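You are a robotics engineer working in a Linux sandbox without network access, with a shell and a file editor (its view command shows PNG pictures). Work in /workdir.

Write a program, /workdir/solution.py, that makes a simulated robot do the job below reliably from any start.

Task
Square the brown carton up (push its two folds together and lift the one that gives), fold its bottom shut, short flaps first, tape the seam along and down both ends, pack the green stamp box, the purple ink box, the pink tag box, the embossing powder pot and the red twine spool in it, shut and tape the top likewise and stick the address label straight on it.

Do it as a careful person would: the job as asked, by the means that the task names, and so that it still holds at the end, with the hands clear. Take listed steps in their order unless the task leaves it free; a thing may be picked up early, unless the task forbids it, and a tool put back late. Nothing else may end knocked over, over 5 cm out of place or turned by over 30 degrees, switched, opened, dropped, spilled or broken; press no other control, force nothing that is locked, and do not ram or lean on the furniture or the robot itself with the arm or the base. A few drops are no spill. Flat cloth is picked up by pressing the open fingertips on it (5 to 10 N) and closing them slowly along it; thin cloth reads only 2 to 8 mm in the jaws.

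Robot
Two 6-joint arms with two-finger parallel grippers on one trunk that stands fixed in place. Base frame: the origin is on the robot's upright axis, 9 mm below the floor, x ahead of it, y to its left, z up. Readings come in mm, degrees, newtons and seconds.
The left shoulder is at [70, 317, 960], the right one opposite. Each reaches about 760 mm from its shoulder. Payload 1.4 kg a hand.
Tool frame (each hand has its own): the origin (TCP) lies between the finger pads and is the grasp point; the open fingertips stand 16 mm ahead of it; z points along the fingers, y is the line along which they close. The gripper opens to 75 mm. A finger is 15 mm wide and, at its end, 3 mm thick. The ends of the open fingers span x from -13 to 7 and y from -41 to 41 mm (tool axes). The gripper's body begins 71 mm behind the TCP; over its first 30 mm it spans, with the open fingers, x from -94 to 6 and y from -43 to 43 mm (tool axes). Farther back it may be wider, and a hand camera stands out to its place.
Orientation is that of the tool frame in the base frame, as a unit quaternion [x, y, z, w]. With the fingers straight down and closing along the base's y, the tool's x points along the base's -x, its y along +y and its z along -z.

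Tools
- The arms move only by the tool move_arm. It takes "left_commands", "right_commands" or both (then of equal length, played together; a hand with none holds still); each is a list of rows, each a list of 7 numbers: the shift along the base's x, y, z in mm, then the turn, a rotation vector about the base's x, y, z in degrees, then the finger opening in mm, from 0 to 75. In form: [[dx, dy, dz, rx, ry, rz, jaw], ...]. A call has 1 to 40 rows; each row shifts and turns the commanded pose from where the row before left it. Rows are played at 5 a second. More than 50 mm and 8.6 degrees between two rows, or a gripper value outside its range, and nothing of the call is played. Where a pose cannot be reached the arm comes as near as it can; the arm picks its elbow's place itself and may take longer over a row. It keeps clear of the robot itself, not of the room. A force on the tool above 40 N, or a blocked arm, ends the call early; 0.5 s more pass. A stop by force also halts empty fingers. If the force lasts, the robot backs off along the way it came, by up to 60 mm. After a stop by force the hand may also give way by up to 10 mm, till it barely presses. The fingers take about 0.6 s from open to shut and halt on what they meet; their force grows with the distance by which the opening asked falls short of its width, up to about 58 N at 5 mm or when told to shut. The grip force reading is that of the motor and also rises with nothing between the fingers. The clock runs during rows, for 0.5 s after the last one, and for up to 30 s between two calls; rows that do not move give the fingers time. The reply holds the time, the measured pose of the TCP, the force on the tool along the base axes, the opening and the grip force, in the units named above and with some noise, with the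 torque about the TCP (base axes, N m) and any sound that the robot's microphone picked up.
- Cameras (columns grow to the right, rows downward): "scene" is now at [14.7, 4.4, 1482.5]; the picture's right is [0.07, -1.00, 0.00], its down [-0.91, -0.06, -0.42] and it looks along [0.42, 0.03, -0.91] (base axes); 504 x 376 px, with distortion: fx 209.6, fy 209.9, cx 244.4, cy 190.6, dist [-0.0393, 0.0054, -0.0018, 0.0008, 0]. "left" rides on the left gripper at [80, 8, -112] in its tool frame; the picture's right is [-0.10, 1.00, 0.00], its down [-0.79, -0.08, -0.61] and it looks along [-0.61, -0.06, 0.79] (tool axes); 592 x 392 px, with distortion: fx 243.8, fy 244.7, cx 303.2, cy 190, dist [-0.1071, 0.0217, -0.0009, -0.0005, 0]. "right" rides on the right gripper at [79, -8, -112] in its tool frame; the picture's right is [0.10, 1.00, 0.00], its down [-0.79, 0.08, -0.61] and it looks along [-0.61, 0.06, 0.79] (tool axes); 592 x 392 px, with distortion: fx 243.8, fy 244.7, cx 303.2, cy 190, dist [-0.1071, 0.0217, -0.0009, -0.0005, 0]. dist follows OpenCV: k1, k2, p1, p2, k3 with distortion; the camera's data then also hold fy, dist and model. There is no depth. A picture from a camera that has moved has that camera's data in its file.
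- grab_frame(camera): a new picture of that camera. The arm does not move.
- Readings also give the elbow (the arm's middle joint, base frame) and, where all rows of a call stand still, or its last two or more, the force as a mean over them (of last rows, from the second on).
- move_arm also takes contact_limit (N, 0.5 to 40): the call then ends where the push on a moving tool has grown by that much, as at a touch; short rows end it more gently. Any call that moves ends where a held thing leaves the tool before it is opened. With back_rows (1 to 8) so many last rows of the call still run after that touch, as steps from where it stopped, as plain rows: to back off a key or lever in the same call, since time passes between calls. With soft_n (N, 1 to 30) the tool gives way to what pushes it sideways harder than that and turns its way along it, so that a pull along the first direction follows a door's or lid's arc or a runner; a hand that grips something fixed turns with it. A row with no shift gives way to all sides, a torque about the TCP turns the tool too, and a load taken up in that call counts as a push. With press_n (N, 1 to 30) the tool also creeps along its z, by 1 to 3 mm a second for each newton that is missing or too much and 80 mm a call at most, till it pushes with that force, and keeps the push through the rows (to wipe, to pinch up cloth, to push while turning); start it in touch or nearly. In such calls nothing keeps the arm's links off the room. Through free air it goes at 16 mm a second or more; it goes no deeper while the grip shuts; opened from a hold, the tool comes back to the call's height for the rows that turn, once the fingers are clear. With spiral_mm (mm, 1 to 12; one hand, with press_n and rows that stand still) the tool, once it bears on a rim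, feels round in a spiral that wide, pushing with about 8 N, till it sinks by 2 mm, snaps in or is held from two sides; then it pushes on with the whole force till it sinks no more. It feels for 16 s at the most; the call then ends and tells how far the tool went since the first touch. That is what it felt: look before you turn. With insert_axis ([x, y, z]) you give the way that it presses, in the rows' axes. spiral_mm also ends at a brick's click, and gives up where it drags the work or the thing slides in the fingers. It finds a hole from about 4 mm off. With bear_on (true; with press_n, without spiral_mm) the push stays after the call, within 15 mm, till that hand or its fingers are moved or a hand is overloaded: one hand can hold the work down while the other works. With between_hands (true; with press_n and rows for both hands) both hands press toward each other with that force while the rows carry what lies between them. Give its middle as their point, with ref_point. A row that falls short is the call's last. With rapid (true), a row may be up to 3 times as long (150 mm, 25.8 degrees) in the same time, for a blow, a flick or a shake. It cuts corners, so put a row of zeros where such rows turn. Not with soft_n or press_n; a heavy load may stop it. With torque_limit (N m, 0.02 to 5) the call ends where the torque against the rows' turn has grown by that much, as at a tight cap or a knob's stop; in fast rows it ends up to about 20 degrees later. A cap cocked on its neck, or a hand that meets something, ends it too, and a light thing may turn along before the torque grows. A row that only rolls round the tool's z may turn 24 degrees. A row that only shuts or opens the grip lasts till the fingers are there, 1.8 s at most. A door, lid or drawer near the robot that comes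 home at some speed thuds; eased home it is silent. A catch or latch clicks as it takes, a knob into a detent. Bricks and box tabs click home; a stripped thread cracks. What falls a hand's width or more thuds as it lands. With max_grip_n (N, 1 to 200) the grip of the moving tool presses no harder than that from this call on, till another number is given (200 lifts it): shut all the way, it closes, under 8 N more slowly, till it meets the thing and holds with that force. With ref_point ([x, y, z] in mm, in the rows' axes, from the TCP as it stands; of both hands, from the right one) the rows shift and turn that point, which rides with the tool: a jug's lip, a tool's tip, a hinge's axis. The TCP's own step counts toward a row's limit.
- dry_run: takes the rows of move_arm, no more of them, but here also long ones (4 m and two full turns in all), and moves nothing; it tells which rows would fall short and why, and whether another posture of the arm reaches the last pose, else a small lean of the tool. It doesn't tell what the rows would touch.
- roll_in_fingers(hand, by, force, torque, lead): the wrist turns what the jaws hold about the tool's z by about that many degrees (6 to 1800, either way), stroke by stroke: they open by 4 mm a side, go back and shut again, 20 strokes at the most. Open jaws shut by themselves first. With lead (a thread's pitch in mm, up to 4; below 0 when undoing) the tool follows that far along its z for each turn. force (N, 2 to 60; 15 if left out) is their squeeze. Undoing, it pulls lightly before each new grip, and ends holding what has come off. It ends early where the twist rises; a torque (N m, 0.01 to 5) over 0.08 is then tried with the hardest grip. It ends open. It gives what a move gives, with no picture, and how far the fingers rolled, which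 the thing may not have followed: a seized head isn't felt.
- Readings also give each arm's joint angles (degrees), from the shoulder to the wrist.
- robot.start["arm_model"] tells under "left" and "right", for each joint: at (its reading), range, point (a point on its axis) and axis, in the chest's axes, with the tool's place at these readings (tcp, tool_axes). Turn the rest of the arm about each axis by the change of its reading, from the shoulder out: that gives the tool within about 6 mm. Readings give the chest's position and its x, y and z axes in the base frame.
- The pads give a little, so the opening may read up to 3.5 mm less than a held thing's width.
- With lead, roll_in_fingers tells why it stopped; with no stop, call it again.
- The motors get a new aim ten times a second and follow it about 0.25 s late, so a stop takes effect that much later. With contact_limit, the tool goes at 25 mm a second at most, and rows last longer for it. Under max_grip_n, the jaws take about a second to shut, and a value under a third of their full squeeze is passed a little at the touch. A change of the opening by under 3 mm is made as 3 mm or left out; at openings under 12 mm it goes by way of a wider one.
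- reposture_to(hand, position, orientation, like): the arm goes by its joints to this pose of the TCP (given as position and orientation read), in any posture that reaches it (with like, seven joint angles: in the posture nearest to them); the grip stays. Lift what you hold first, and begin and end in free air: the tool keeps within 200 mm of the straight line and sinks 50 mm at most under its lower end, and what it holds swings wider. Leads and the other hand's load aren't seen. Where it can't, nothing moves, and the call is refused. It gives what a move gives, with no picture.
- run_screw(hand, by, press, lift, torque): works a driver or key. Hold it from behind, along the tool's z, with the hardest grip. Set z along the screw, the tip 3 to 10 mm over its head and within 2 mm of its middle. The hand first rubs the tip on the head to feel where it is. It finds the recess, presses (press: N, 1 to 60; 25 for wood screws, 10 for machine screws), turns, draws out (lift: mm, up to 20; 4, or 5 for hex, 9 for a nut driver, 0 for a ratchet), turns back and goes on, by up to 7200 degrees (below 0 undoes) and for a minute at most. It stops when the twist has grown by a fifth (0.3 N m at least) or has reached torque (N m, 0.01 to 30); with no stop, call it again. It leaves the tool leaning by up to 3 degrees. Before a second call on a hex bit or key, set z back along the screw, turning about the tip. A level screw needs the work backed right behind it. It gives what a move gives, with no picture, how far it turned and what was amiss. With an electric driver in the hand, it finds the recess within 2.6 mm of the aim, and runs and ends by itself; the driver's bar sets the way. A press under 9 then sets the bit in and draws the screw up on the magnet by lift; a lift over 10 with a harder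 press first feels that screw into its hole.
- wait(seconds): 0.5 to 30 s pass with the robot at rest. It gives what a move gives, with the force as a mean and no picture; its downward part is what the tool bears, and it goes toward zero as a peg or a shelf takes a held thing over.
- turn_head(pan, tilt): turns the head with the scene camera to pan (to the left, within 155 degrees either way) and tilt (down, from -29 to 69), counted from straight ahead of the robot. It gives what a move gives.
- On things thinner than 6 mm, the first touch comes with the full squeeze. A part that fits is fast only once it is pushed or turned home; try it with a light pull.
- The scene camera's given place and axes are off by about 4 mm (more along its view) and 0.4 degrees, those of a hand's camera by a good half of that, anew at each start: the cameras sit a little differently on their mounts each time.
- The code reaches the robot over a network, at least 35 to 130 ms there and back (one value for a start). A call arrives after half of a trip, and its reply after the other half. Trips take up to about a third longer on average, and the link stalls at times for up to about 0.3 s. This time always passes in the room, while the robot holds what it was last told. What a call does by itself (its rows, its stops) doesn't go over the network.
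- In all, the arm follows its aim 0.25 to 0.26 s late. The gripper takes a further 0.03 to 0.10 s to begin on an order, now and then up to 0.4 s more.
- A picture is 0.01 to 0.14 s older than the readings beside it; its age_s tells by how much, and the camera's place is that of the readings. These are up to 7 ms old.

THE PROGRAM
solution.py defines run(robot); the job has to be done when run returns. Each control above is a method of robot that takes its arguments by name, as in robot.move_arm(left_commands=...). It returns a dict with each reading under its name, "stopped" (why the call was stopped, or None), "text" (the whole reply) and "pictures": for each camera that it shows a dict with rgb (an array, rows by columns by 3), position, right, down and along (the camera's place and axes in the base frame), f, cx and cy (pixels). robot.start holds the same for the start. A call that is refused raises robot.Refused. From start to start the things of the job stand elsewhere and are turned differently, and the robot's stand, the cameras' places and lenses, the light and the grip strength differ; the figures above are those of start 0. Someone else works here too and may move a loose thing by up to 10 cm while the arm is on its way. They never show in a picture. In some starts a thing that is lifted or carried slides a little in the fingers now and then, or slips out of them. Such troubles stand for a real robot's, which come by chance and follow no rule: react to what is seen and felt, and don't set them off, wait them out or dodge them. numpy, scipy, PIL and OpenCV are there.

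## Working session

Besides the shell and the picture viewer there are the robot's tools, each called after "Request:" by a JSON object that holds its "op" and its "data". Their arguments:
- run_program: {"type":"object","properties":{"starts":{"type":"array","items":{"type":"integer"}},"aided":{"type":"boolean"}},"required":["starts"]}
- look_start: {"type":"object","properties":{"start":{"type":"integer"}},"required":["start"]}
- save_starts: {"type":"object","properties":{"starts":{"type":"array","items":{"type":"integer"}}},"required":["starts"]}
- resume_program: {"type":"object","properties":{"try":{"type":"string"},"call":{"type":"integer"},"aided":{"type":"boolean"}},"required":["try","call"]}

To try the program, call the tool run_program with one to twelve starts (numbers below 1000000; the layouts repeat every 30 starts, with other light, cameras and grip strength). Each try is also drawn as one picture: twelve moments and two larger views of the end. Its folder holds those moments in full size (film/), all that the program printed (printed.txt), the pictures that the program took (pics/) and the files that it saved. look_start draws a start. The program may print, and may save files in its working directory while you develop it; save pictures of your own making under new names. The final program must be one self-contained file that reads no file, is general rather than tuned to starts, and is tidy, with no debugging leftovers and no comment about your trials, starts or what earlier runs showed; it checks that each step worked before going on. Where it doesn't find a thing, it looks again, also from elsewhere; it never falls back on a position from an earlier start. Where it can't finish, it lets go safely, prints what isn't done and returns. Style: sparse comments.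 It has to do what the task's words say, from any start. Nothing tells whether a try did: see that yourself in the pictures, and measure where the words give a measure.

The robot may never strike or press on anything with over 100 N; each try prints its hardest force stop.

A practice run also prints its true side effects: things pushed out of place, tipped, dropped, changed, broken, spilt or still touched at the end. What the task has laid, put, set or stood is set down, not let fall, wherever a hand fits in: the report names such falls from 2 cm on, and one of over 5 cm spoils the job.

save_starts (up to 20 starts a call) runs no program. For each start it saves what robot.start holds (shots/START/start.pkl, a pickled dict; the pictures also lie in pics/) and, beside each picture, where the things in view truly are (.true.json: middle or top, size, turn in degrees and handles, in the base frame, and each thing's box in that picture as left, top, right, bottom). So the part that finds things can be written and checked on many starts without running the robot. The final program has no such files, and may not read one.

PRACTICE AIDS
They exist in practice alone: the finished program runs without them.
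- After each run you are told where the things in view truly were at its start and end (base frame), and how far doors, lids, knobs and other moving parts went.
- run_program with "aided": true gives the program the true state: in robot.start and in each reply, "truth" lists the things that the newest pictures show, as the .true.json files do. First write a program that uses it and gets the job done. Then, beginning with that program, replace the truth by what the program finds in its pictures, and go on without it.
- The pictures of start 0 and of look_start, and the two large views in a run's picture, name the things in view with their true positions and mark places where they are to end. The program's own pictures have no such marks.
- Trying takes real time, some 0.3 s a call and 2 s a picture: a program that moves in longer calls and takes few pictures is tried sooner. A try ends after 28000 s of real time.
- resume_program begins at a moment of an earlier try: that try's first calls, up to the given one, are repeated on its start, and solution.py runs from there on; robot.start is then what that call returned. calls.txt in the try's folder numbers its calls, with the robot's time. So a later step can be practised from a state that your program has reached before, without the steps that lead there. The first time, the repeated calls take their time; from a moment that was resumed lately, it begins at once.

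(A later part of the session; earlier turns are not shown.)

```bash
cd /workdir && cat exp/lib0.py exp/gun.py exp/steps.py exp/tape2.py
```

```text
import pickle, base64
np.set_printoptions(precision=1, suppress=True, linewidth=220)
def log(*a):
    s = " ".join(" ".join(str(x).split()) if isinstance(x, np.ndarray) else str(x) for x in a).replace('[ ', '[').replace('. ', ' ').replace('.]', ']')
    with open("log.txt", "a") as f: f.write(s + "\n")

def tool_pose(r, h):
    return pose(r[h + "_position"], Rotation.from_quat(r[h + "_orientation"]).as_matrix())
KP = vec(80, 80, 80, 10, 10, 10)
class Bot:
    KEEP = ('raw', 'cmd', 'jaw', 'n', 'truth', 'load', 'qc', 'mem', 'bias', 'r')
    def __init__(self, robot, start):
        self.cal = CALS[str(start)]
        self.robot = robot
        self.r = robot.start
        self.kin = {h: Kinematics(MODEL, h) for h in HANDS}
        self.states = {}
        if RESUME:
            self.__dict__.update(pickle.loads(base64.b64decode(RESUME)))
            return
        self.raw = {h: tool_pose(self.r, h) for h in HANDS}
        self.cmd = {h: self.at(h) for h in HANDS}
        self.qc = {h: self.q(h) for h in HANDS}
        self.jaw = {h: 75 for h in HANDS}
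        self.load = {h: None for h in HANDS}
        self.bias = {h: np.zeros(6) for h in HANDS}
        self.truth = {}; self.mem = {}
        self.n = 0
        self.note(self.r)
    def call(self, name, **kw):
        self.save()
        r = getattr(self.robot, name)(**kw); self.n += 1; self.note(r)
        if 'left_position' in r: self.r = {k: v for k, v in r.items() if k != 'pictures'}
        extra = [k for k in r if k not in KNOWN and not k.endswith(KNOWN_END)]
        if extra: log('   EXTRA', {k: r[k] for k in extra})
        return r
    def save(self):
        pass
    def keep(self):
        with open('states.pkl', 'ab') as f: pickle.dump({k: getattr(self, k) for k in self.KEEP}, f)
    def note(self, r):
        for t in r.get('truth', []): self.truth[t['name']] = dict(t, n=self.n)
    def q(self, h):
        return np.array(self.r[h + '_joint angles'])[Kinematics.USED]
    def at(self, h):
        q = self.q(h); K = self.kin[h]
        return K.fk(q + self.err(h, q)) @ inv(K.fk(q)) @ tool_pose(self.r, h)
    def err(self, h, q):
        c = np.array(self.cal[h])
        return c[0] + c[1] * np.radians(q - vec(15, 20, 90, 50, 90, 10))
    def wait(self, s):
        r = self.call('wait', seconds=s); log(self.n, 'wait', [(r[h + '_ft_force'], r[h + '_wrist_torque']) for h in HANDS]); self.keep()
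    def look(self, cam):
        r = self.call('grab_frame', camera=cam)
        log(self.n, 'look', cam)
        p = r['pictures'][cam]
        C = pose(p['position'], Rotation.from_matrix(np.column_stack([p['right'], p['down'], p['along']])).as_matrix())
        if cam != 'scene':
            m = self.cal[cam][3]
            C = self.at(cam) @ inv(tool_pose(self.r, cam)) @ C @ pose(m[:3], from_rotvec(m[3:]))
        pickle.dump(dict(p, C=C, hands={h: self.at(h) for h in HANDS}, truth=r.get('truth')), open('p%03d_%s.pkl' % (self.n, cam), 'wb'))
        cv2.imwrite('p%03d_%s.png' % (self.n, cam), p['rgb'][..., ::-1])
        self.keep()
        return p
    def give(self, h, q, point, force):
        T, J = self.kin[h].jacobian(q)
        arm = T[:3, :3] @ point
        tau = (np.degrees(J[:3]).T @ force + J[3:].T @ np.cross(arm, force)) / 1000
        return np.degrees(tau / KP)
    def felt(self, h):
        q = self.q(h); d = self.qc[h] - q; pt = vec(0, 0, 16)
        if self.load[h]: d = d - self.give(h, q, self.load[h][0], self.load[h][1] * Z); pt = self.mem.get('tip', pt)
        A = np.array([self.give(h, q, pt, e) for e in np.eye(3)]).T
        return np.linalg.lstsq(A, d, rcond=None)[0]
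    def play(self, paths, jaws=None, quiet=False, **kw):
        """path items: T or (T, point in tool, force the tool exerts)"""
        n = max(len(p) for p in paths.values())
        for h, j in (jaws or {}).items(): self.jaw[h] = j
        raws = {h: [] for h in paths}
        for h, p in paths.items():
            q = self.qc[h]; K = self.kin[h]
            for T in p:
                push = None
                if isinstance(T, tuple): T, push = T[0], T[1:]
                q, m = K.solve(T); q = q - self.err(h, q); e, a = 1 - m, 0
                qq = q + self.bias[h]
                if self.load[h]: qq = qq + self.give(h, q, self.load[h][0], self.load[h][1] * Z)
                if push: qq = qq + self.give(h, q, *push)
                raws[h].append((T, K.fk(np.clip(qq, K.low + .3, K.high - .3)), qq))
                if e > 1 or a > 0.5:
                    log('UNREACHABLE', h, T[:3, 3], q, e, a); print('UNREACHABLE', h, T[:3, 3], q, e, a); return None
        for i in range(0, n, 40):
            args = {}
            for h, p in raws.items():
                p = list(p) + [p[-1]] * (n - len(p))
                rows = []
                for G, T, qq in p[i:i + 40]:
                    A = self.raw[h]
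                    d, w = T[:3, 3] - A[:3, 3], to_rotvec(T[:3, :3] @ A[:3, :3].T)
                    s = min(1, 49 / (np.linalg.norm(d) + 1e-9), 8.5 / (np.linalg.norm(w) + 1e-9))
                    rows.append([float(x) for x in list(s * d) + list(s * w) + [self.jaw[h]]])
                    self.cmd[h] = G; self.raw[h] = blend(A, T, s); self.qc[h] = qq
                args[h + '_commands'] = rows
            r = self.call('move_arm', **args, **kw)
            for h in paths:
                M = self.at(h); T = self.cmd[h]
                if not quiet or r['stopped']: log(self.n, 't%.0f' % r['time_s'], h[0], M[:3, 3].round(), 'err', M[:3, 3] - T[:3, 3], to_rotvec(M[:3, :3] @ T[:3, :3].T), 'F', np.array(r[h + '_ft_force']).round(), 'push', self.felt(h), 'w', r[h + '_width'], r['stopped'] or '')
            if r['stopped']:
                for h in paths: self.cmd[h] = self.at(h); self.raw[h] = tool_pose(r, h); self.qc[h] = self.q(h)
                self.keep()
                break
            self.keep()
        return r
    def line(self, A, B, speed=40, turn=7, n=1):
        d = B[:3, 3] - A[:3, 3]; w = to_rotvec(B[:3, :3] @ A[:3, :3].T)
        n = int(max(n, np.ceil(np.linalg.norm(d) / speed), np.ceil(np.linalg.norm(w) / turn)))
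        return [blend(A, B, (i + 1) / n) for i in range(n)]
    def go(self, h, *Ts, jaw=None, speed=40, turn=7, push=None, **kw):
        p = []; A = self.cmd[h]
        for T in Ts:
            p += self.line(A, T, speed, turn); A = T
        if push: p = [(T,) + push for T in p]
        return self.play({h: p}, None if jaw is None else {h: jaw}, **kw)
    def swing(self, h, T, jaw=None, seed=None):
        K = self.kin[h]
        q0 = K.solve(self.cmd[h])[0]; q1, m = K.solve(T); e, a = 1 - m, 0
        if e > 1 or a > .5: print('SWING unreachable', T[:3, 3], q1, e, a); return None
        n = 2
        while True:
            p = [K.fk(q0 + (q1 - q0) * i / n) for i in range(n + 1)]
            if all(len(self.line(A, B)) == 1 for A, B in zip(p, p[1:])): break
            n += 1
        return self.play({h: p[1:]}, None if jaw is None else {h: jaw})
    def both(self, L, R, speed=40, turn=7, jaws=None, **kw):
        n = max(len(self.line(self.cmd['left'], L, speed, turn)), len(self.line(self.cmd['right'], R, speed, turn)))
        return self.play({'left': self.line(self.cmd['left'], L, speed, turn, n), 'right': self.line(self.cmd['right'], R, speed, turn, n)}, jaws, **kw)
    def grip(self, h, jaw, **kw):
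        return self.play({h: [self.cmd[h]] * 2}, {h: jaw}, **kw)
    def tell(self, *words):
        for n, t in self.truth.items():
            if any(w in n for w in words) and t['n'] == self.n:
                log('     ', n.replace('brown carton', 'C'), {k: v for k, v in t.items() if k not in ('name', 'box', 'moves', 'shut_open', 'n')})
    def angles(self):
        log('      ', ' '.join('%s=%d' % (''.join(w[0] for w in n.split()[2:]).upper()[:2], t['now']) for n, t in sorted(self.truth.items()) if 'now' in t and t['n'] == self.n),
            *[(t['centre'], t['yaw'], t['tilt']) for n, t in self.truth.items() if n == 'brown carton' and t['n'] == self.n])
KNOWN = {'stopped', 'text', 'time_s', 'chest position', 'chest axes', 'head pan, tilt', 'truth', 'pictures', 'taken'}
KNOWN_END = ('_position', '_orientation', '_ft_force', '_wrist_torque', '_width', '_grasp_force', '_joint angles', '_elbow', "tool's z of", 'mean force')
ROLLER = vec(234.5, -32.5, 0)
def gun_at(p, az, phi):
    R = rot(Z, az) @ rot(Y, phi) @ rot(X, 90)
    return pose(np.array(p) - R @ ROLLER, R)
TIP = vec(0, 0, 16)
DOWN = axes(-Z, -X)
def tip_at(p, R):
    return pose(np.array(p, float) - R @ TIP, R)
def see(b, cam='scene'):
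    b.look(cam); b.angles()
def carton(b):
    t = b.truth['brown carton']
    return pose(t['centre'], rot(Z, t['yaw']))
def soft(b, h, T, point=TIP):
    return b.kin[h].nearest(T, point)
def hold_pose(side, P, out=0, off=(0, 0, 0), beta=35, cam=1):
    """In a frame with x ahead, y along the carton's length to the left."""
    n = -side * Y; m = rot(Y, P) @ X; s, c = math.sin(math.radians(beta)), math.cos(math.radians(beta))
    return tip_at(vec(*off) - n * (112 + out), axes(c * n + s * m, cam * (c * m - s * n)))
SIDE = {'left': 1, 'right': -1}
def carry(b, frames, holds, force):
    force = np.broadcast_to(force, len(frames))
    return b.play({h: [(F @ holds[h], TIP, -SIDE[h] * f * F[:3, 1]) for F, f in zip(frames, force)] for h in HANDS})
def which(robot):
    p = robot.start['pictures']['scene']
    k = '%.1f_%.1f' % (p['f'], p['cx'])
    return next(int(n) for n in ('0', '9', '11') if CALS[n] == CALS[k])
def tipof(b, h): return apply(b.at(h), TIP)
def upright(b, h, p, lean=0):
    d = unit((np.array(p) - b.kin[h].base) * (1, 1, 0))
    return soft(b, h, tip_at(p, rot(X, -SIDE[h] * lean) @ DOWN))
def drag(b, goal, zt):
    C = carton(b) @ pose((75, 0, 0)); C[2, 3] = zt; goal = goal.copy(); goal[2, 3] = zt
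    pts = {'left': vec(-100, 0, 10), 'right': vec(100, 0, 11)}
    def at(F, up=0): return [upright(b, h, apply(F, pts[h]) + up * Z, 15) for h in HANDS]
    b.both(*at(C, 70), jaws={'left': 0, 'right': 0}, quiet=True); b.both(*at(C), speed=15, quiet=True)
    Fs = [C] * 2 + b.line(C, goal, 8, 3)
    b.play({h: [(at(F)[i], TIP, -6 * Z) for F in Fs] for i, h in enumerate(HANDS)})
    b.both(*at(goal, 70), speed=20, quiet=True); see(b)
def settle(b, goals, pushes={}, n=3):
    for i in range(n):
        for h, T in goals.items():
            if h in pushes: continue
            K = b.kin[h]; e = K.solve(T)[0] - K.solve(b.at(h))[0]
            b.bias[h] = b.bias[h] + e
        b.play({h: [(T,) + pushes[h] if h in pushes else T] for h, T in goals.items()}, quiet=True)
def level(h, az=66, dip=12, roll=0):
    s = SIDE[h]
    return rot(Z, -s * az) @ axes(rot(Y, dip) @ X, -s * Y) @ rot(Z, -s * roll)
def roll_over(b, A, grip, edge, back, force=5, jaw=0, rolls=(0, 0), down=0, stops=(20, 50, 70, 90)):
    """A: frame on the table under the middle, x ahead. grip (x, z); edge x of the far edge."""
    def at(p, out, roll): return [soft(b, h, A @ tip_at(vec(p[0], SIDE[h] * (110 + out), p[2]), level(h, roll=roll))) for h in HANDS]
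    def P(a): return vec(edge - back * min(1, a / 50), 0, 0) + rot(Y, a) @ vec(grip[0] - edge, 0, grip[1])
    def R(a): return np.interp(a, (0, 90), rolls)
    def sq(af, dn=0): b.play({h: [(at(P(a), 0, R(a))[i], TIP, -SIDE[h] * f * A[:3, 1] - dn * Z * f / force) for a, f in af] for i, h in enumerate(HANDS)})
    b.both(*at(P(0) + 30 * Z, 40, R(0)), jaws={'left': jaw, 'right': jaw}, quiet=True); b.both(*at(P(0), 15, R(0)), speed=20, quiet=True)
    b.both(*at(P(0), 0, R(0)), speed=5, quiet=True)
    sq([(0, f) for f in np.linspace(0, force, 4)]); see(b); a0 = 0
    for a in stops:
        sq([(x, force) for x in np.linspace(a0, a, 2 + (a - a0) // 4)], down); see(b); a0 = a
    sq([(90, f) for f in np.linspace(force, 0, 4)], down)
    b.both(*at(P(90), 40, R(90)), speed=10, quiet=True); see(b)
def slide(b, A, B, z, force=5):
    def at(F, out, up=0):
        yaw = math.degrees(math.atan2(F[1, 0], F[0, 0]))
        return [soft(b, h, tip_at(apply(F, (0, SIDE[h] * (110 + out), z + up)), level(h, np.clip(66 - SIDE[h] * yaw, 55, 78)))) for h in HANDS]
    def sq(Ff): b.play({h: [(at(F, 0)[i], TIP, -SIDE[h] * f * F[:3, 1]) for F, f in Ff] for i, h in enumerate(HANDS)})
    b.both(*at(A, 50, 100), jaws={'left': 0, 'right': 0}, quiet=True); b.both(*at(A, 15), speed=20, quiet=True); b.both(*at(A, 0), speed=5, quiet=True)
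    sq([(A, f) for f in np.linspace(0, force, 4)] + [(F, force) for F in b.line(shifted(A, 3 * Z), shifted(B, 3 * Z), 10, 3)] + [(B, f) for f in np.linspace(force, 0, 4)])
    b.both(*at(B, 40), speed=10, quiet=True); b.both(*at(B, 60, 130), quiet=True); see(b)
H = pose((30, 0, -4), rot(Y, -35) @ DOWN); tip = apply(inv(H), ROLLER)
def azim(v): return math.degrees(math.atan2(v[1], v[0]))
def boxframe(b, zr, near):
    see(b); t = b.truth['brown carton inside']
    yaw = near + wrap(t['yaw'] - near, 180); log('   box', t['top'], yaw)
    return pose((t['top'][0] - 2, t['top'][1] - 5, zr), rot(Z, yaw))
def pick_gun(b):
    b.swing('right', shifted(b.mem['G0'] @ H, 170 * Z), jaw=70); b.look('right')
    g = b.truth['red tape gun']; G0 = pose(vec(*g['handles'][0]) - (2, 6, 0), rot(Z, g['yaw']))
    b.go('right', G0 @ H, speed=15); b.grip('right', 0)
    b.load['right'] = (apply(inv(H), (105, 10, 0)), 4.0)
    b.go('right', shifted(G0 @ H, 250 * Z + 50 * X), speed=20)
def put_gun(b):
    G0 = b.mem['G0']
    b.swing('right', shifted(G0 @ H, 250 * Z + 50 * X)); b.go('right', shifted(G0 @ H, 20 * Z), speed=25); b.go('right', G0 @ H, speed=5)
    b.load['right'] = None; b.go('right', G0 @ H); b.grip('right', 60); b.go('right', shifted(G0 @ H, 200 * Z), speed=25); b.look('scene'); b.tell('gun')
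def strip(b, F, u0, hold):
    U = F[:3, 0]; az = azim(U)
    def G(u, z, phi): return gun_at(apply(F, (u, 0, z)), az, phi) @ H
    def held(u, v, z): return soft(b, 'left', tip_at(apply(F, (u, v, z)), level('left', 90 - az, 28)))
    def brace(out, z=-25, v=0): return soft(b, 'left', tip_at(apply(F, (109 + out, v, z)), level('left', 125 - az, 15)))
    def tell(): log('      roller', apply(inv(F) @ b.at('right'), tip))
    if hold:
        b.go('left', held(-65, -30, 3), push=(TIP, -8 * Z))
    else: b.swing('left', held(0, 170, 80))
    b.go('right', shifted(b.cmd['right'], (1050 - b.cmd['right'][2, 3]) * Z)); b.swing('right', G(u0, 70, 40)); b.go('right', G(u0, 20, 42), speed=15)
    b.go('right', G(u0, 12, 42), speed=4, push=(tip, -7 * Z)); tell()
    if hold: b.go('left', held(-65, -30, 30), held(-65, 150, 40))
    b.go('right', G(-85, 12, 38), speed=8, push=(tip, -7 * Z)); tell()
    b.go('left', brace(40, 30, 120), brace(25)); b.go('left', brace(0), speed=5)
    P = [(u, 12, 38, 0) for u in np.arange(-90, -108, -4)]
    P += [(-108 - 12 * math.sin(a), 12 * math.cos(a), 38 - 5 * a, a) for a in np.radians(np.linspace(0, 90, 7))]
    P += [(-120, z, 30, math.pi / 2) for z in np.linspace(0, -62, 14)]
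    def roll(P, f=7): b.play({'right': [(G(u, z, p), tip, f * (math.sin(a) * U - math.cos(a) * Z)) for u, z, p, a in P], 'left': [(brace(0), TIP, -f * math.sin(a) * U) for u, z, p, a in P]}); tell()
    roll(P[:8]); roll(P[8:13]); roll(P[13:])
    roll([(-120, -62, p, math.pi / 2) for p in np.linspace(30, 56, 9)], 5)
    roll([(-124, -62, 56, math.pi / 2)] * 2, 0)
    b.go('right', G(-145, -55, 50), G(-135, 50, 45), speed=15)
    b.go('left', brace(30), brace(40, 100, 120))
def turn(b, F, by, end):
    s = np.sign(by)
    p, n = (vec(110, 55 * s, -25), -X) if end else (vec(85 * s, -81, -25), Y)
    if (F[:3, :3] @ rot(Z, by / 2) @ p)[1] > 0: F = F @ pose(R=rot(Z, 180))
    def at(a, out, up=0):
        res = []
        for h in HANDS:
            A = F @ pose(R=rot(Z, a + (180 if h == 'left' else 0))); q = apply(A, p - out * n + up * Z)
            rad = azim(q - b.kin[h].base); rel = -SIDE[h] * wrap(azim(A[:3, :3] @ n) - rad + SIDE[h] * 60) + 60
            res.append(soft(b, h, tip_at(q, level(h, -SIDE[h] * rad + np.interp(rel, (-40, 60, 160), (10, 35, 68)), 25))))
        return res
    b.both(*at(0, 40, 90), jaws={'left': 0, 'right': 0}, quiet=True); b.both(*at(0, 22), speed=25, quiet=True); b.both(*at(0, 0), speed=8, quiet=True)
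    P = [at(a, 0) for a in np.linspace(0, by, 2 + int(abs(by) / 4))]
    b.play({h: [p[i] for p in P] for i, h in enumerate(HANDS)}); see(b)
    b.both(*at(by, 22), speed=8, quiet=True); b.both(*at(by, 40, 90), speed=25, quiet=True)
def view(b, h, target, az, el, dist):
    d = rot(Z, az) @ rot(Y, el) @ X
    R = rot(Z, az) @ rot(Y, el - 70) @ DOWN
    return soft(b, h, pose(target - dist * d - R @ vec(80, 8, -112), R), vec(80, 8, -112))
def true_gun(b):
    g = b.truth['red tape gun']; h = vec(*g['handles'][0]); c = vec(*g['centre'])
    G = b.at('right') @ inv(H)
    def res(p):
        T = pose(p[:3], from_rotvec(p[3:]) @ G[:3, :3])
        return np.r_[p[:3] - h, apply(T, (93.3, 17.3, 0)) - c, wrap(azim(T[:3, 0]) - g['yaw']), math.degrees(math.acos(T[2, 2])) - g['tilt']]
    p = least_squares(res, np.r_[h, 0, 0, 0]).x
    return pose(p[:3], from_rotvec(p[3:]) @ G[:3, :3])
def true_roller(b):
    b.look('scene'); t = b.truth['brown carton inside']; T = true_gun(b)
    D = inv(b.at('right') @ inv(H)) @ T
    log('      TRUE roller', apply(inv(pose(vec(*t['top']) + 8 * Z, rot(Z, 30 + wrap(t['yaw'] - 30, 180)))) @ T, ROLLER), 'box', t['top'], t['yaw'], 'gun off', D[:3, 3], to_rotvec(D[:3, :3]))
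FAKE = False
def slide2(b, A, B, half, z, force=5):
    """A, B: frames whose y axis joins the hands."""
    def at(F, out, up=0):
        res = []
        for h in HANDS:
            q = apply(F, (0, SIDE[h] * (half + 2 + out), z + up)); rad = -SIDE[h] * azim(q - b.kin[h].base)
            n = 90 - SIDE[h] * azim(F[:3, 0])
            res.append(soft(b, h, tip_at(q, level(h, rad + np.interp(n - rad, (-10, 55, 125), (12, 32, 68)), 14))))
        return res
    def sq(Ff): b.play({h: [(at(F, 0)[i], TIP, -SIDE[h] * f * F[:3, 1]) for F, f in Ff] for i, h in enumerate(HANDS)})
    b.both(*at(A, 50, 80), jaws={'left': 0, 'right': 0}, quiet=True); b.both(*at(A, 20), speed=20, quiet=True); b.both(*at(A, 0), speed=5, quiet=True)
    sq([(A, f) for f in np.linspace(0, force, 4)] + [(F, force) for F in b.line(shifted(A, 3 * Z), shifted(B, 3 * Z), 10, 3.2)] + [(B, f) for f in np.linspace(force, 0, 4)])
    b.both(*at(B, 30), speed=10, quiet=True); b.both(*at(B, 50, 80), quiet=True)
def spin(b, F, by, end, to=(470, 0), z=-30):
    A = F @ pose(R=rot(Z, -90 if end else 0)); A = A if A[0, 0] > 0 else A @ pose(R=rot(Z, 180))
    B = pose((*to, F[2, 3]), rot(Z, by) @ A[:3, :3])
    slide2(b, A, B, 108 if end else 78.5, z)
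    G = pose(B[:3, 3], rot(Z, by) @ F[:3, :3])
    return G if b.robot.__class__.__name__ == 'R' else boxframe(b, F[2, 3], azim(G[:3, 0]))
def wall(b, F):
    U = F[:3, 0]; az = azim(U)
    def G(u, z, phi, v=0): return gun_at(apply(F, (u, v, z)), az, phi) @ H
    def brace(out, z=-25, v=0): return soft(b, 'left', tip_at(apply(F, (109 + out, v, z)), level('left', 125 - az, 15)))
    def roll(P): b.play({'right': [(G(-120, z, p), tip, f * U) for z, p, f in P], 'left': [(brace(0), TIP, -f * U) for z, p, f in P]}, quiet=True); log('   wall', P[-1])
    b.both(brace(4), G(-128, -25, 30), speed=10, quiet=True)
    roll([(-25, 30, f) for f in (0, 0, 2, 4, 7, 7)]); true_roller(b)
    roll([(z, 30, 7) for z in np.linspace(-25, -8, 6)])
    for z0 in (-8, -32, -44, -56): roll([(z, 30, 7) for z in np.arange(z0, min(z0 - 12, -32), -4) - 4])
    true_roller(b)
    roll([(-68, p, 5) for p in np.linspace(30, 56, 9)] + [(-68, 56, 2), (-68, 56, 0)])
    b.go('right', G(-145, -60, 50), G(-135, 50, 45), speed=15, quiet=True)
    b.go('left', brace(30), brace(40, 100, 120), quiet=True)
def top(b, F, u0):
    U = F[:3, 0]; az = azim(U)
    def G(u, z, phi, v=0): return gun_at(apply(F, (u, v, z)), az, phi) @ H
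    def brace(out, z=-25, v=0): return soft(b, 'left', tip_at(apply(F, (109 + out, v, z)), level('left', 125 - az, 15)))
    b.swing('left', brace(40, 60, 150)); b.go('left', brace(25), quiet=True)
    b.go('right', shifted(b.cmd['right'], (1050 - b.cmd['right'][2, 3]) * Z), quiet=True); b.swing('right', G(u0, 60, 40)); b.go('right', G(u0, 20, 42), speed=15, quiet=True)
    b.go('right', G(u0, 12, 42), G(-100, 12, 38), speed=6, push=(tip, -8 * Z), quiet=True); true_roller(b)
    b.go('right', G(-100, 22, 38), G(-135, 15, 35), speed=10, quiet=True)
def roll2(b, A, grip, edge, back, force=5, stops=(35, 60, 90)):
    def at(p, out): return [soft(b, h, A @ tip_at(vec(p[0], SIDE[h] * (110 + out), p[2]), level(h, 66, 14))) for h in HANDS]
    def P(a): return vec(edge - back * min(1, a / 35), 0, 0) + rot(Y, a) @ vec(grip[0] - edge, 0, grip[1])
    def sq(af): b.play({h: [(at(P(a), 0)[i], TIP, -SIDE[h] * f * A[:3, 1]) for a, f in af] for i, h in enumerate(HANDS)})
    b.both(*at(P(0) + 30 * Z, 40), jaws={'left': 0, 'right': 0}, quiet=True); b.both(*at(P(0), 15), speed=20, quiet=True)
    b.both(*at(P(0), 0), speed=5, quiet=True)
    sq([(0, f) for f in np.linspace(0, force, 4)]); a0 = 0
    for a in stops:
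        sq([(x, force) for x in np.linspace(a0, a, 2 + (a - a0) // (2 if a <= 35 else 4))]); see(b); a0 = a
    sq([(90, f) for f in np.linspace(force, 0, 4)])
    b.both(*at(P(90), 40), speed=10, quiet=True); see(b)
```

```bash
cd /workdir && cat exp/ba.py exp/ba3.py dev/lib.py dev/collect.py dev/survey20.py; cat exp/cals.py
```

```text
exec(open('/workdir/old/a_base.py').read())
import pickle, sys, time, os
import scipy.sparse as sp
np.set_printoptions(precision=2,suppress=True,linewidth=200)
def campose(p):
    return pose(p['position'], Rotation.from_matrix(np.column_stack([p['right'],p['down'],p['along']])).as_matrix())
def Kmat(p): return np.array([[p['f'],0,p['cx']],[0,p['fy'],p['cy']],[0,0,1]])
def tracks(run):
    fn=f'/workdir/exp/tr_{os.path.basename(run)}.pkl'
    if os.path.exists(fn): return pickle.load(open(fn,'rb'))
    start,data=pickle.load(open(run+'/cal.pkl','rb'))
    masks={}
    for h in HANDS:
        st=np.array([cv2.cvtColor(d[2]['rgb'],cv2.COLOR_RGB2GRAY) for d in data if d[0]==h])
        m=(np.percentile(st,75,axis=0)<110).astype(np.uint8)
        masks[h]=255*(1-cv2.dilate(cv2.morphologyEx(m,cv2.MORPH_CLOSE,np.ones((15,15))),np.ones((15,15))))
    sift=cv2.SIFT_create(nfeatures=900,contrastThreshold=0.02,enable_precise_upscale=True)
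    F=[]
    for h,s,p,_ in data:
        g=cv2.cvtColor(p['rgb'],cv2.COLOR_RGB2GRAY)
        kp,de=sift.detectAndCompute(g,masks.get(h))
        de=np.sqrt(de/de.sum(1,keepdims=True))
        uv=np.array([k.pt for k in kp])
        xy=cv2.undistortPointsIter(uv[:,None],Kmat(p),p['dist'],None,None,(3,30,1e-8))[:,0]
        F.append((xy,de,uv))
    n=len(data); parent={}
    def find(a):
        while parent.setdefault(a,a)!=a: parent[a]=parent[parent[a]]; a=parent[a]
        return a
    for i in range(n):
        for j in range(i):
            S=F[i][1]@F[j][1].T
            a=S.argmax(1); s1=S.max(1); S2=np.partition(S,-2,axis=1)[:,-2]
            ok=(S.argmax(0)[a]==np.arange(len(a)))&((1-s1)<0.64*(1-S2))
            I=np.nonzero(ok)[0]; J=a[I]
            if len(I)<12: continue
            Ti,Tj=campose(data[i][2]),campose(data[j][2])
            if np.linalg.norm(Ti[:3,3]-Tj[:3,3])<40: continue
            E,inl=cv2.findEssentialMat(F[i][0][I],F[j][0][J],np.eye(3),cv2.USAC_MAGSAC,0.999,1.2/244)
            if inl is None or inl.sum()<12: continue
            for a,b in zip(I[inl[:,0]>0],J[inl[:,0]>0]):
                parent[find((i,)+tuple(F[i][0][a]))]=find((j,)+tuple(F[j][0][b]))
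    G={}
    for k in list(parent): G.setdefault(find(k),[]).append(k)
    TR=[g for g in G.values() if len(g)>=3 and len({k[0] for k in g})==len(g)]
    out=(start,[(h,s,{k:v for k,v in p.items() if k!='rgb'}) for h,s,p,_ in data],TR)
    pickle.dump(out,open(fn,'wb'))
    return out
def skew(v):
    S=np.zeros(v.shape[:-1]+(3,3)); S[...,0,1]=-v[...,2];S[...,0,2]=v[...,1];S[...,1,2]=-v[...,0]
    return S-np.swapaxes(S,-1,-2)
def bundle(TR, posefun, sig, iters=25, verbose=True):
    """posefun(theta)-> poses (n,4,4), B (n,6,m) twist (mm, deg about camera centre) per theta"""
    ci=np.array([k[0] for g in TR for k in g]); pi=np.array([i for i,g in enumerate(TR) for k in g]); xy=np.array([k[1:] for g in TR for k in g])
    th=np.zeros(len(sig)); T,B=posefun(th); n=len(T); m=len(TR)
    d=np.einsum('nij,nj->ni',T[ci,:3,:3],np.c_[xy,np.ones(len(xy))]); d/=np.linalg.norm(d,axis=1)[:,None]
    M=np.eye(3)-d[:,:,None]*d[:,None]
    A=np.zeros((m,3,3)); bb=np.zeros((m,3)); np.add.at(A,pi,M+1e-3*np.eye(3)); np.add.at(bb,pi,np.einsum('nij,nj->ni',M,T[ci,:3,3])+1e-3*(T[ci,:3,3]+500*d))
    P=np.linalg.solve(A,bb[...,None])[...,0]
    for it in range(iters):
        T,B=posefun(th); R=T[ci,:3,:3]; rel=P[pi]-T[ci,:3,3]
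        c=np.einsum('nji,nj->ni',R,rel); z=np.maximum(c[:,2],30)
        r=(c[:,:2]/z[:,None]-xy)*244
        e=np.linalg.norm(r,axis=1); s=max(0.7,20*0.7**it)
        w=1/(1+(e/s)**2)/(0.7*s)**2*(c[:,2]>30)
        Jc=np.zeros((len(z),2,3)); Jc[:,0,0]=Jc[:,1,1]=244/z; Jc[:,:,2]=-244*c[:,:2]/z[:,None]**2
        Jp=Jc@np.swapaxes(R,1,2); Jt=np.concatenate([-Jp,Jp@skew(rel)*math.pi/180],2)
        V=np.zeros((m,3,3))+1e-6*np.eye(3); gp=np.zeros((m,3)); U=np.zeros((n,6,6)); gc=np.zeros((n,6))
        wJp=np.swapaxes(Jp,1,2)*w[:,None,None]; wJt=np.swapaxes(Jt,1,2)*w[:,None,None]
        np.add.at(V,pi,wJp@Jp); np.add.at(gp,pi,(wJp@r[...,None])[...,0]); np.add.at(U,ci,wJt@Jt); np.add.at(gc,ci,(wJt@r[...,None])[...,0])
        W=np.zeros((n,6,m,3)); W[ci,:,pi]=wJt@Jp
        Vi=np.linalg.inv(V+1e-4*V*np.eye(3)); WV=np.einsum('aimj,mjk->aimk',W,Vi).reshape(6*n,3*m); W=W.reshape(6*n,3*m)
        S=sp.block_diag(U).toarray()-WV@W.T; g=gc.ravel()-WV@gp.ravel(); Bm=B.reshape(6*n,-1)
        H=Bm.T@S@Bm+np.diag(1/sig**2)
        dth=-np.linalg.solve(H,Bm.T@g+th/sig**2)
        th+=dth; P-=np.einsum('mij,mj->mi',Vi,gp+(W.T@(Bm@dth)).reshape(m,3))
    if verbose: print('obs',len(e),'pts',m,'median px %.3f'%np.median(e),'inl %.3f'%(e<1.5).mean(),'cost %.0f'%np.log1p((e/.7)**2).sum(),'prior %.0f'%((th/sig)**2).sum())
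    return th,np.sqrt(np.diag(np.linalg.inv(H))),T,P,np.bincount(ci[e<1.5],minlength=n)
if __name__=='__main__':
  for run in sys.argv[1:]:
    start,data,TR=tracks(run); n=len(data)
    kin={h:Kinematics(start,h) for h in HANDS}
    # 0-5 scene, per hand: 6 offsets + 6 mount; per picture 6
    sig=np.r_[[4,4,6,.4,.4,.4],([3]*6+[2.5]*3+[.25]*3)*2,[0.5]*(6*n)]
    def pf(th):
        Ts=[];B=np.zeros((n,6,len(th)))
        for i,(h,s,p) in enumerate(data):
            C=campose(p)
            if h=='scene': k=0
            else:
                o=6+12*HANDS.index(h); k=o+6; K=kin[h]
                T,J=K.jacobian(s['q']+th[o:o+6]+th[30+6*i:36+6*i])
                C=T@inv(K.fk(s['q']))@C
                J[:3]+=np.radians(np.cross(J[3:].T,C[:3,3]-T[:3,3])).T
                B[i,:,o:o+6]=J; B[i,:,30+6*i:36+6*i]=J
            B[i,:3,k:k+3]=B[i,3:,k+3:k+6]=C[:3,:3]
            Ts.append(C@pose(th[k:k+3],from_rotvec(th[k+3:k+6])))
        return np.array(Ts),B
    th,sd,T,P,cnt=bundle(TR,pf,sig)
    print(th[:6]);print(th[6:18],sd[6:18]);print(th[18:30])
    E=th[30:].reshape(n,6)
    for h in HANDS:
        I=[i for i in range(n) if data[i][0]==h and cnt[i]>25]
        print(h,'rms',E[I].std(0))
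        if len(sys.argv)==2:
            for i in I: print(i,cnt[i],data[i][1]['q'].round(0),np.sign(data[i][1]['q']-data[i][1]['q0']).astype(int),E[i])
import sys; sys.path.insert(0,'/workdir/exp')
from ba import *
import json
MID=vec(15,20,90,50,90,10)
out={}
for run in sys.argv[1:]:
    start,data,TR=tracks(run); n=len(data)
    kin={h:Kinematics(start,h) for h in HANDS}
    m=24
    sig=np.r_[[1,1,1,.1,.1,.1],([2]*6+[0.2]*6+[0.1]*6+[1.5]*3+[.15]*3)*2,[0.1]*(6*n)]
    FF=[None if h=='scene' else np.hstack([np.eye(6),np.diag(np.radians(s['q']-MID)),np.diag(np.clip(s['q']-s['q0'],-1,1))]) for h,s,p in data]
    M=[None if h=='scene' else inv(kin[h].fk(s['q']))@campose(p) for h,s,p in data]
    def pf(th):
        Ts=[];B=np.zeros((n,6,len(th)))
        for i,(h,s,p) in enumerate(data):
            if h=='scene': k=0; C=campose(p)
            else:
                o=6+m*HANDS.index(h); k=o+m-6; K=kin[h]; e=6+2*m+6*i
                T,J=K.jacobian(s['q']+FF[i]@th[o:k]+th[e:e+6])
                C=T@M[i]
                J[:3]+=np.radians(np.cross(J[3:].T,C[:3,3]-T[:3,3])).T
                B[i,:,o:k]=J@FF[i]; B[i,:,e:e+6]=J
            B[i,:3,k:k+3]=B[i,3:,k+3:k+6]=C[:3,:3]
            Ts.append(C@pose(th[k:k+3],from_rotvec(th[k+3:k+6])))
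        return np.array(Ts),B
    th,sd,T,P,cnt=bundle(TR,pf,sig,18)
    print(th[:6]);print(th[6:6+2*m].reshape(-1,6))
    out['%.1f'%start['pictures']['scene']['f']+'_%.1f'%start['pictures']['scene']['cx']]={h:th[6+m*i:6+m*(i+1)].reshape(-1,6).tolist() for i,h in enumerate(HANDS)}
    out[run.split('start')[-1]]=out['%.1f'%start['pictures']['scene']['f']+'_%.1f'%start['pictures']['scene']['cx']]
open('/workdir/exp/cals.py','w').write('CALS='+json.dumps({k:{h:np.round(a,3).tolist() for h,a in v.items()} for k,v in out.items()})+'\n')
import glob,pickle,json,sys,os,time
for _f in sorted(glob.glob('/workdir/src/*.py')): exec(compile(open(_f).read(),_f,'exec'))
np.set_printoptions(precision=1,suppress=True,linewidth=220)
def start_of(n): return pickle.load(open(f'/workdir/shots/{n%30}/start.pkl','rb'))
def truth_of(n): return {t['name']:t for c in ('scene','left','right') for t in json.load(open(f'/workdir/shots/{n%30}/pics/000_{c}.true.json'))['things']}
def run(robot):
    import pickle
    bot = Bot(robot); data = []
    def mirror(arm, q): return np.array(q, float) * (-arm.side, 1, 1, 1, -arm.side, -arm.side)
    def swing(q):
        a = {arm: arm.kin.solve(arm.goal)[0] for arm in bot.arms}
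        n = math.ceil(max(abs(mirror(arm, q) - a[arm]).max() for arm in bot.arms) / 12)
        ok = bot.both(lambda arm: [arm.kin.fk(a[arm] + s * (mirror(arm, q) - a[arm])) for s in list(np.linspace(0, 1, n + 1)[1:]) + [1]], jaw=jaw, speed=45, turn=8)
        if not ok: print('ended early', q)
    def shot(cam):
        r = robot.grab_frame(camera=cam)
        data.append(dict(cam=cam, pic=r['pictures'][cam], truth=r.get('truth'), arms={a.name: dict(q=a.q, reading=a.reading, sent=a.sent, sense=a.sense, width=a.width) for a in bot.arms}))
    jaw = 75
    bot.both(lambda a: [shifted(a.goal, 20 * Z)])
    swing((0, -20, 115, 65, 0, 0)); robot.turn_head(pan=0, tilt=55)
    for cam in ('scene', 'left', 'right'): shot(cam)
    for i, q in enumerate(SURVEY20):
        jaw = 75 if i % 4 == 0 else 0
        swing(q); shot('left'); shot('right')
    swing((0, -20, 115, 65, 0, 0)); shot('scene')
    pickle.dump(({k: v for k, v in robot.start.items() if k != 'pictures'}, data), open('cal.pkl', 'wb'))
SURVEY20=[[20, 10, 95, 50, 0, 0], [40, 10, 60, 75, -10, 40], [25, 45, 60, 65, -25, 65], [0, 25, 50, 80, 40, 20], [5, -10, 120, 35, 55, 90], [10, 30, 80, 25, 50, 100], [15, 35, 100, -10, 25, 55], [30, -5, 140, -5, -15, 90], [0, 5, 145, -30, 40, 80], [0, 40, 80, 75, 45, 100], [45, 15, 140, -25, -50, -55], [20, 35, 95, 15, -30, -95], [40, 0, 110, 35, -45, -100], [25, 50, 50, 75, -15, -100], [15, 35, 45, 70, -20, -65], [20, 0, 80, 60, 20, -90], [0, 35, 80, 70, 50, -100], [0, -5, 130, 45, 55, -70], [20, -10, 135, -5, 15, -95], [10, 30, 115, -20, 45, -95]]
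CALS={"209.6_244.4": {"left": [[1.452, -0.463, 0.559, -1.837, -0.388, 1.251], [0.101, -0.062, -0.624, -0.587, -0.19, -0.03], [-0.088, -0.003, -0.056, -0.068, -0.035, -0.03], [0.519, 3.809, -2.915, -0.05, 0.181, 0.117]], "right": [[-2.119, 1.313, -0.572, 3.463, -1.325, -0.037], [-0.119, 0.167, 0.041, -0.577, -0.27, 0.067], [-0.109, -0.008, -0.036, -0.032, -0.008, 0.042], [2.266, 1.216, 5.866, -0.023, 0.062, -0.021]]}, "0": {"left": [[1.452, -0.463, 0.559, -1.837, -0.388, 1.251], [0.101, -0.062, -0.624, -0.587, -0.19, -0.03], [-0.088, -0.003, -0.056, -0.068, -0.035, -0.03], [0.519, 3.809, -2.915, -0.05, 0.181, 0.117]], "right": [[-2.119, 1.313, -0.572, 3.463, -1.325, -0.037], [-0.119, 0.167, 0.041, -0.577, -0.27, 0.067], [-0.109, -0.008, -0.036, -0.032, -0.008, 0.042], [2.266, 1.216, 5.866, -0.023, 0.062, -0.021]]}, "224.1_244.4": {"left": [[0.547, -0.063, 0.277, 0.095, -1.685, -3.701], [0.06, 0.244, -0.127, -0.443, -0.288, -0.033], [-0.114, -0.003, 0.021, 0.006, -0.053, -0.022], [-3.973, 0.996, -1.982, -0.116, -0.213, -0.027]], "right": [[-1.193, 1.028, -0.753, 3.912, 0.708, 0.764], [-0.236, 0.016, 0.081, -0.335, -0.325, 0.021], [-0.137, -0.023, -0.02, -0.002, -0.021, 0.022], [0.671, 1.078, 0.583, 0.018, -0.098, -0.091]]}, "9": {"left": [[0.547, -0.063, 0.277, 0.095, -1.685, -3.701], [0.06, 0.244, -0.127, -0.443, -0.288, -0.033], [-0.114, -0.003, 0.021, 0.006, -0.053, -0.022], [-3.973, 0.996, -1.982, -0.116, -0.213, -0.027]], "right": [[-1.193, 1.028, -0.753, 3.912, 0.708, 0.764], [-0.236, 0.016, 0.081, -0.335, -0.325, 0.021], [-0.137, -0.023, -0.02, -0.002, -0.021, 0.022], [0.671, 1.078, 0.583, 0.018, -0.098, -0.091]]}, "233.7_244.4": {"left": [[0.342, 0.121, 0.128, -0.678, 1.2, -0.928], [0.098, 0.283, -0.146, -0.477, -0.06, -0.017], [-0.068, -0.006, 0.008, -0.008, -0.047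, -0.022], [-0.787, 0.112, -8.598, -0.12, 0.118, 0.114]], "right": [[-0.264, 0.003, 0.161, -0.703, -0.886, -1.612], [0.079, 0.345, 0.023, -0.323, -0.342, -0.052], [-0.097, -0.003, -0.003, -0.04, -0.008, -0.002], [1.773, 1.913, 1.595, -0.08, 0.087, 0.005]]}, "11": {"left": [[0.342, 0.121, 0.128, -0.678, 1.2, -0.928], [0.098, 0.283, -0.146, -0.477, -0.06, -0.017], [-0.068, -0.006, 0.008, -0.008, -0.047, -0.022], [-0.787, 0.112, -8.598, -0.12, 0.118, 0.114]], "right": [[-0.264, 0.003, 0.161, -0.703, -0.886, -1.612], [0.079, 0.345, 0.023, -0.323, -0.342, -0.052], [-0.097, -0.003, -0.003, -0.04, -0.008, -0.002], [1.773, 1.913, 1.595, -0.08, 0.087, 0.005]]}}
MODEL={'arm_model': {'left': {'at': [-59.1, 1.26, 0.0, 107.03, 71.32, 90.65, -58.88], 'range': [[-148.0, 173.0], [-88.0, 118.0], [0.0, 0.0], [2.0, 175.0], [-88.0, 88.0], [2.0, 178.0], [-118.0, 118.0]], 'point': [[60.0, 300.0, -40.9], [70.3, 317.1, 0.0], [70.3, 317.1, 0.0], [73.3, 322.1, 263.9], [202.4, 537.9, 244.0], [222.9, 572.2, 170.3], [202.4, 538.7, 134.7]], 'axis': [[0.0, 0.0, -1.0], [-0.8581, 0.5135, 0.0], [0.0, 0.0, 0.0], [-0.8581, 0.5135, 0.0], [-0.8581, 0.5135, 0.0], [0.5135, 0.8581, 0.0068], [0.0063, -0.0117, 0.9999]], 'slides': [False, False, False, False, False, False, False], 'tcp': [157.6, 540.1, 4.0], 'tool_axes': [[-1.0, -0.0041, 0.0063], [-0.004, 0.9999, 0.0117], [-0.0063, 0.0117, -0.9999]]}, 'right': {'at': [49.64, 27.95, 0.0, 73.07, 78.8, 90.09, 49.41], 'range': [[-148.0, 173.0], [-88.0, 118.0], [0.0, 0.0], [2.0, 175.0], [-88.0, 88.0], [2.0, 178.0], [-118.0, 118.0]], 'point': [[60.0, -300.0, -40.9], [72.9, -284.7, 0.0], [72.9, -284.7, 0.0], [153.1, -190.5, 233.2], [316.2, 1.5, 245.3], [342.0, 31.8, 171.4], [316.5, 1.8, 136.0]], 'axis': [[0.0, 0.0, 1.0], [-0.762, 0.6475, 0.0], [0.0, 0.0, 0.0], [-0.762, 0.6475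, 0.0], [-0.762, 0.6475, 0.0], [-0.6475, -0.762, -0.0032], [0.0032, 0.0015, -1.0]], 'slides': [False, False, False, False, False, False, False], 'tcp': [272.9, 1.8, 4.8], 'tool_axes': [[-1.0, -0.0041, -0.0032], [-0.0042, 1.0, 0.0015], [0.0032, 0.0015, -1.0]]}}, 'chest position': [0.0, -0.2, 960.0], 'chest axes': [[1.0, -0.0003, 0.0], [0.0003, 1.0, 0.0], [0.0, 0.0, 1.0]]}
```

View /workdir/start0/pics/000_scene.png

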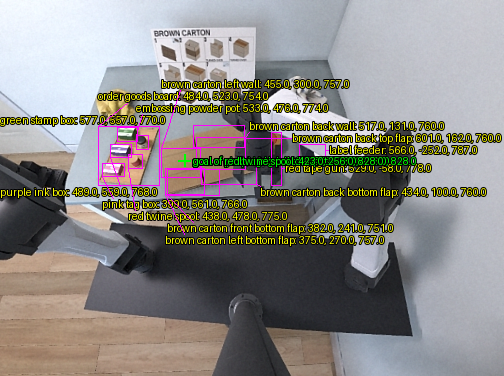

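```bash
cd /workdir && for f in e8 e9 e11 e19 e20 e21 e23 e24; do echo "#### $f"; cat exp/$f.py; done
```

```text
#### e8
def run(robot):
    b = Bot(robot, 9)
    C = carton(b); C[2, 3] = 738
    def L(u, z, lean=35): return tip_at(apply(C, (u, 15, z)), rot(X, -lean) @ DOWN)
    def R(u, z, lean=35): return tip_at(apply(C, (u, 15, z)), rot(X, lean) @ DOWN)
    def tip(h): return apply(inv(C), apply(b.at(h), TIP))
    b.both(L(-122, 60), R(275, 90), jaws={'left': 0, 'right': 0})
    b.both(L(-118, -6), R(270, -6), speed=12); see(b, 'left'); see(b, 'right')
    zl, zr = tip('left')[2], tip('right')[2]; log('table', zl, zr)
    d = C[:3, 0]
    for dz in (1, 3, 4.5, 6, 7.5, 9):
        b.play({'left': [(L(-108, zl), TIP, -3 * Z)] * 4, 'right': [R(275, zr + dz - 2)] * 2 + [R(270, zr + dz), R(265, zr + dz)]}, quiet=True)
        l, r = L(-108, zl), R(258, zr + dz)
        b.play({'left': [(l, TIP, f * d - 3 * Z) for f in (0, 1, 2, 3, 4)], 'right': [(r, TIP, -f * d) for f in (0, 1, 2, 3, 4)]}, quiet=True)
        log('dz', dz, tip('left') - zl * Z, tip('right') - zr * Z)
        F = np.linspace(5, 26, 8)
        b.play({'left': [(l, TIP, f * d - 3 * Z) for f in F], 'right': [(shifted(r, (f - 5) * 0.8 * Z), TIP, -f * d) for f in F]})
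        see(b, 'left'); log(b.truth['brown carton left wall']['now'])
        if b.truth['brown carton left wall']['now'] > 5: break
        b.play({'left': [(l, TIP, f * d - 3 * Z) for f in F[::-2]], 'right': [(shifted(r, (f - 5) * 0.8 * Z), TIP, -f * d) for f in F[::-2]]}, quiet=True)
    see(b); see(b, 'right')
#### e9
def run(robot):
    b = Bot(robot, 9)
    C = carton(b); C[2, 3] = 739
    def L(u, z, lean=35): return tip_at(apply(C, (u, 17, z)), rot(X, -lean) @ DOWN)
    def R(u, z, lean=35): return tip_at(apply(C, (u, 12, z)), rot(X, lean) @ DOWN)
    def tip(h): return apply(inv(C), apply(b.at(h), TIP))
    log(tip('left'), tip('right'))
    d = C[:3, 0]
    ul = tip('left')[0]
    def arc(ths):
        pl, pr = [], []
        for th in ths:
            f = np.interp(th, (10, 14, 20, 40, 60), (20, 12, 6, 2, 0.5))
            r = np.interp(th, (10, 30, 60, 80), (150, 150, 140, 120))
            s, c = math.sin(math.radians(th)), math.cos(math.radians(th))
            pl.append((L(ul, 0, np.interp(th, (40, 90, 130), (35, 45, 55))), TIP, f * d - 2 * Z))
            pr.append((R(110 + r * c, r * s), TIP, -f * d))
        b.play({'left': pl, 'right': pr}); log(tip('left'), tip('right')); see(b)
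    arc(np.linspace(11, 30, 10))
    arc(np.linspace(33, 60, 8))
    arc(np.linspace(64, 90, 7))
    b.go('right', R(150, 115), speed=10); see(b)
    b.go('right', R(200, 115), speed=10); see(b)
    b.wait(10); see(b)
#### e11
def run(robot):
    b = Bot(robot, 9)
    C = carton(b); C[2, 3] = 739
    def L(u, z, lean=35): return soft(b, 'left', tip_at(apply(C, (u, 22, z)), rot(X, -lean) @ DOWN))
    def R(u, z, lean=35): return soft(b, 'right', tip_at(apply(C, (u, 20, z)), rot(X, lean) @ DOWN))
    def tip(h): return apply(inv(C), apply(b.at(h), TIP))
    d = C[:3, 0]
    def arc(th):
        c, s = math.cos(math.radians(th)), math.sin(math.radians(th))
        return (R(113 + 152 * c, 152 * s + 2, np.interp(th, (90, 140), (35, 25))), TIP, -(c * d + s * Z) * np.interp(th, (90, 140), (10, 3)) + 3.5 * (-s * d + c * Z))
    b.play({'right': [arc(91)] * 3})
    b.go('left', L(-120, 30), L(-190, 150), L(-250, 220), speed=25); see(b)
    for a in (100, 120, 140):
        b.play({'right': [arc(t) for t in np.linspace(a - 8, a + 10, 6)]}); log(tip('right')); see(b)
    T = b.cmd['right']
    b.go('right', soft(b, 'right', shifted(T, 30 * Z)), soft(b, 'right', shifted(T, 130 * Z + 40 * d)), speed=8); see(b)
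    b.wait(20); see(b); see(b, 'left'); see(b, 'right')
#### e19
def run(robot):
    b = Bot(robot, 9); see(b)
    zt = 739; h = 'right'
    A = pose((510, 64, zt + 78), rot(Z, 2))
    G = pose((-105, 0, 76), rot(Z, 35) @ axes(X, Y))
    def F(a, x, y, up): return pose((x, y, zt + up + 125 * math.sin(math.radians(min(a, 90))) + 78 * abs(math.cos(math.radians(a)))), rot(Y, a))
    b.both(pose((330, 400, 1000), DOWN), pose((330, -200, 1000), DOWN), jaws={'left': 0, 'right': 40}, quiet=True)
    b.swing(h, A @ G @ pose((0, 0, -70))); see(b, h)
    b.go(h, A @ G, speed=12); b.grip(h, 0, max_grip_n=25); see(b, h); see(b)
    for a in (0, 30, 60, 90):
        b.go(h, F(a, 510 - a * .7, 64 - a * .4, 25) @ G, speed=12, turn=4); see(b); log(b.truth['brown carton back wall'])
    b.mem['G'] = G
#### e20
def run(robot):
    b = Bot(robot, 9); see(b)
    A = pose((510, 67, 739), rot(Z, 2))
    b.both(*[A @ tip_at((-40, SIDE[h] * 170, 220), level(h)) for h in HANDS], quiet=True)
    roll_over(b, A, (-36, 88), 125, 260); b.tell('wall')
#### e21
def run(robot):
    b = Bot(robot, 9)
    A = pose((449, 70, 916), rot(Z, 3))
    def short(h, th, r=55, off=0, lean=15):
        s = SIDE[h]; t = math.radians(th); o = 4 + off
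        p = vec(0, s * (104 - r * math.sin(t) + o * math.cos(t)), -3 + r * math.cos(t) + o * math.sin(t))
        return soft(b, h, A @ tip_at(p, rot(X, -s * lean) @ rot(Y, -20) @ DOWN))
    def go(th, **kw): b.both(*[short(h, th, **kw) for h in HANDS], quiet=True)
    def arc(a0, a1): b.play({h: [short(h, a) for a in np.linspace(a0, a1, 2 + int(abs(a1 - a0) / 12))] for h in HANDS})
    go(0, off=30); go(0, off=8); see(b)
    a0 = 0
    for a in (60, 90, 120, 145, 165):
        arc(a0, a); see(b); a0 = max(0, a - 85); arc(a, a0); see(b)
    b.wait(10); see(b); see(b, 'left')
    b.both(*[A @ tip_at((0, SIDE[h] * 150, 120), rot(Y, -30) @ DOWN) for h in HANDS], quiet=True); see(b)
#### e23
def run(robot):
    b = Bot(robot, 9)
    A = pose((452, 73, 916), rot(Z, 2))
    def hold(z): return soft(b, 'left', A @ tip_at((-28, 0, z), rot(Y, -18) @ DOWN))
    def edge(s, th, up=0, f=0):
        t = math.radians(th); r = np.interp(th, (0, 50, 90), (76, 76, 70))
        T = soft(b, 'right', A @ tip_at((s * (76 - r * math.sin(t)), -105, r * math.cos(t) + 9 + up), level('right', 70)) @ pose((0, 0, 22)))
        return (T, TIP - 22 * Z, -f * Z) if f else T
    b.both(hold(110), shifted(edge(1, 0, 30), -60 * Y), jaws={'left': 75}, quiet=True); see(b, 'left')
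    b.both(hold(-15), edge(1, 0, 15), speed=12); see(b); see(b, 'right')
    for s in (1, -1):
        b.play({'right': [edge(s, 0, 7), edge(s, 0, 0), edge(s, 0, 0, 3), edge(s, 0, 0, 7)]}); see(b, 'right')
        for a in (20, 45, 70, 90):
            b.play({'right': [edge(s, t, 0, np.interp(t, (0, 15, 40, 70, 90), (7, 10, 10, 6, 6))) for t in np.linspace(a - 20, a, 5)]}); see(b, 'right')
        b.play({'right': [edge(s, t, 4) for t in np.linspace(90, 30, 8)] + [edge(s, 20, 30)]}, quiet=True); see(b)
        if s > 0:
            b.go('left', hold(110), shifted(hold(130), 150 * Y), speed=15); see(b)
            b.go('right', edge(-1, 0, 30), edge(-1, 0, 15), speed=20); see(b, 'right')
    b.go('right', shifted(edge(-1, 20, 30), -100 * Y)); see(b)
#### e24
def run(robot):
    b = Bot(robot, 9)
    A = pose((456, 76, 916), rot(Z, 2))
    def edge(s, th, up=0, f=0):
        t = math.radians(th); r = np.interp(th, (0, 50, 90), (76, 76, 70))
        T = soft(b, 'right', A @ tip_at((s * (76 - r * math.sin(t)) - 12, -105, r * math.cos(t) + 11 + up), level('right', 70)) @ pose((0, 0, 30)))
        return (T, TIP - 30 * Z, -f * Z) if f else T
    b.go('right', edge(-1, 22, 30), edge(-1, 22, 10), quiet=True)
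    b.play({'right': [edge(-1, 22, 0, f) for f in (0, 2, 5)] + [edge(-1, t, 0, np.interp(t, (0, 15, 40, 70, 90), (7, 9, 9, 6, 6))) for t in np.linspace(24, 90, 14)]}); see(b, 'right')
    b.play({'right': [edge(-1, t, 4) for t in np.linspace(90, 30, 8)] + [edge(-1, 20, 30)]}, quiet=True); see(b)
    slide(b, pose((456, 76, 739), rot(Z, 2)), pose((440, 10, 739), rot(Z, 42)), 125)
    b.go('right', pose((330, -380, 1000), rot(Y, -30) @ DOWN), quiet=True); see(b); b.tell('gun')
    t = b.truth['red tape gun']; G = pose(t['handles'][0], rot(Z, t['yaw'])); b.mem['G0'] = G
    def H(psi, pitch, up=0):
        p = rot(Y, psi) @ vec(-250, 0, 27)
        return soft(b, 'right', G @ pose((-5 + 1.6 * psi, 0, p[2] - 29 + up), rot(Y, pitch - 90) @ DOWN), vec(0, 0, 0))
    b.go('right', H(0, 65, 80), jaw=60, quiet=True); b.go('right', H(0, 65), speed=15); b.grip('right', 0, max_grip_n=10); b.look('right')
    for a in (30, 60, 90):
        b.play({'right': [H(t, 65 - t * .72, t / 12) for t in np.linspace(a - 30, a, 9)]}); b.look('scene'); b.tell('gun')
    for f in (7, 5, 3.5):
        b.grip('right', 0, max_grip_n=f); b.look('right'); b.tell('gun')
    b.grip('right', 0, max_grip_n=200); b.look('scene'); b.tell('gun')
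```

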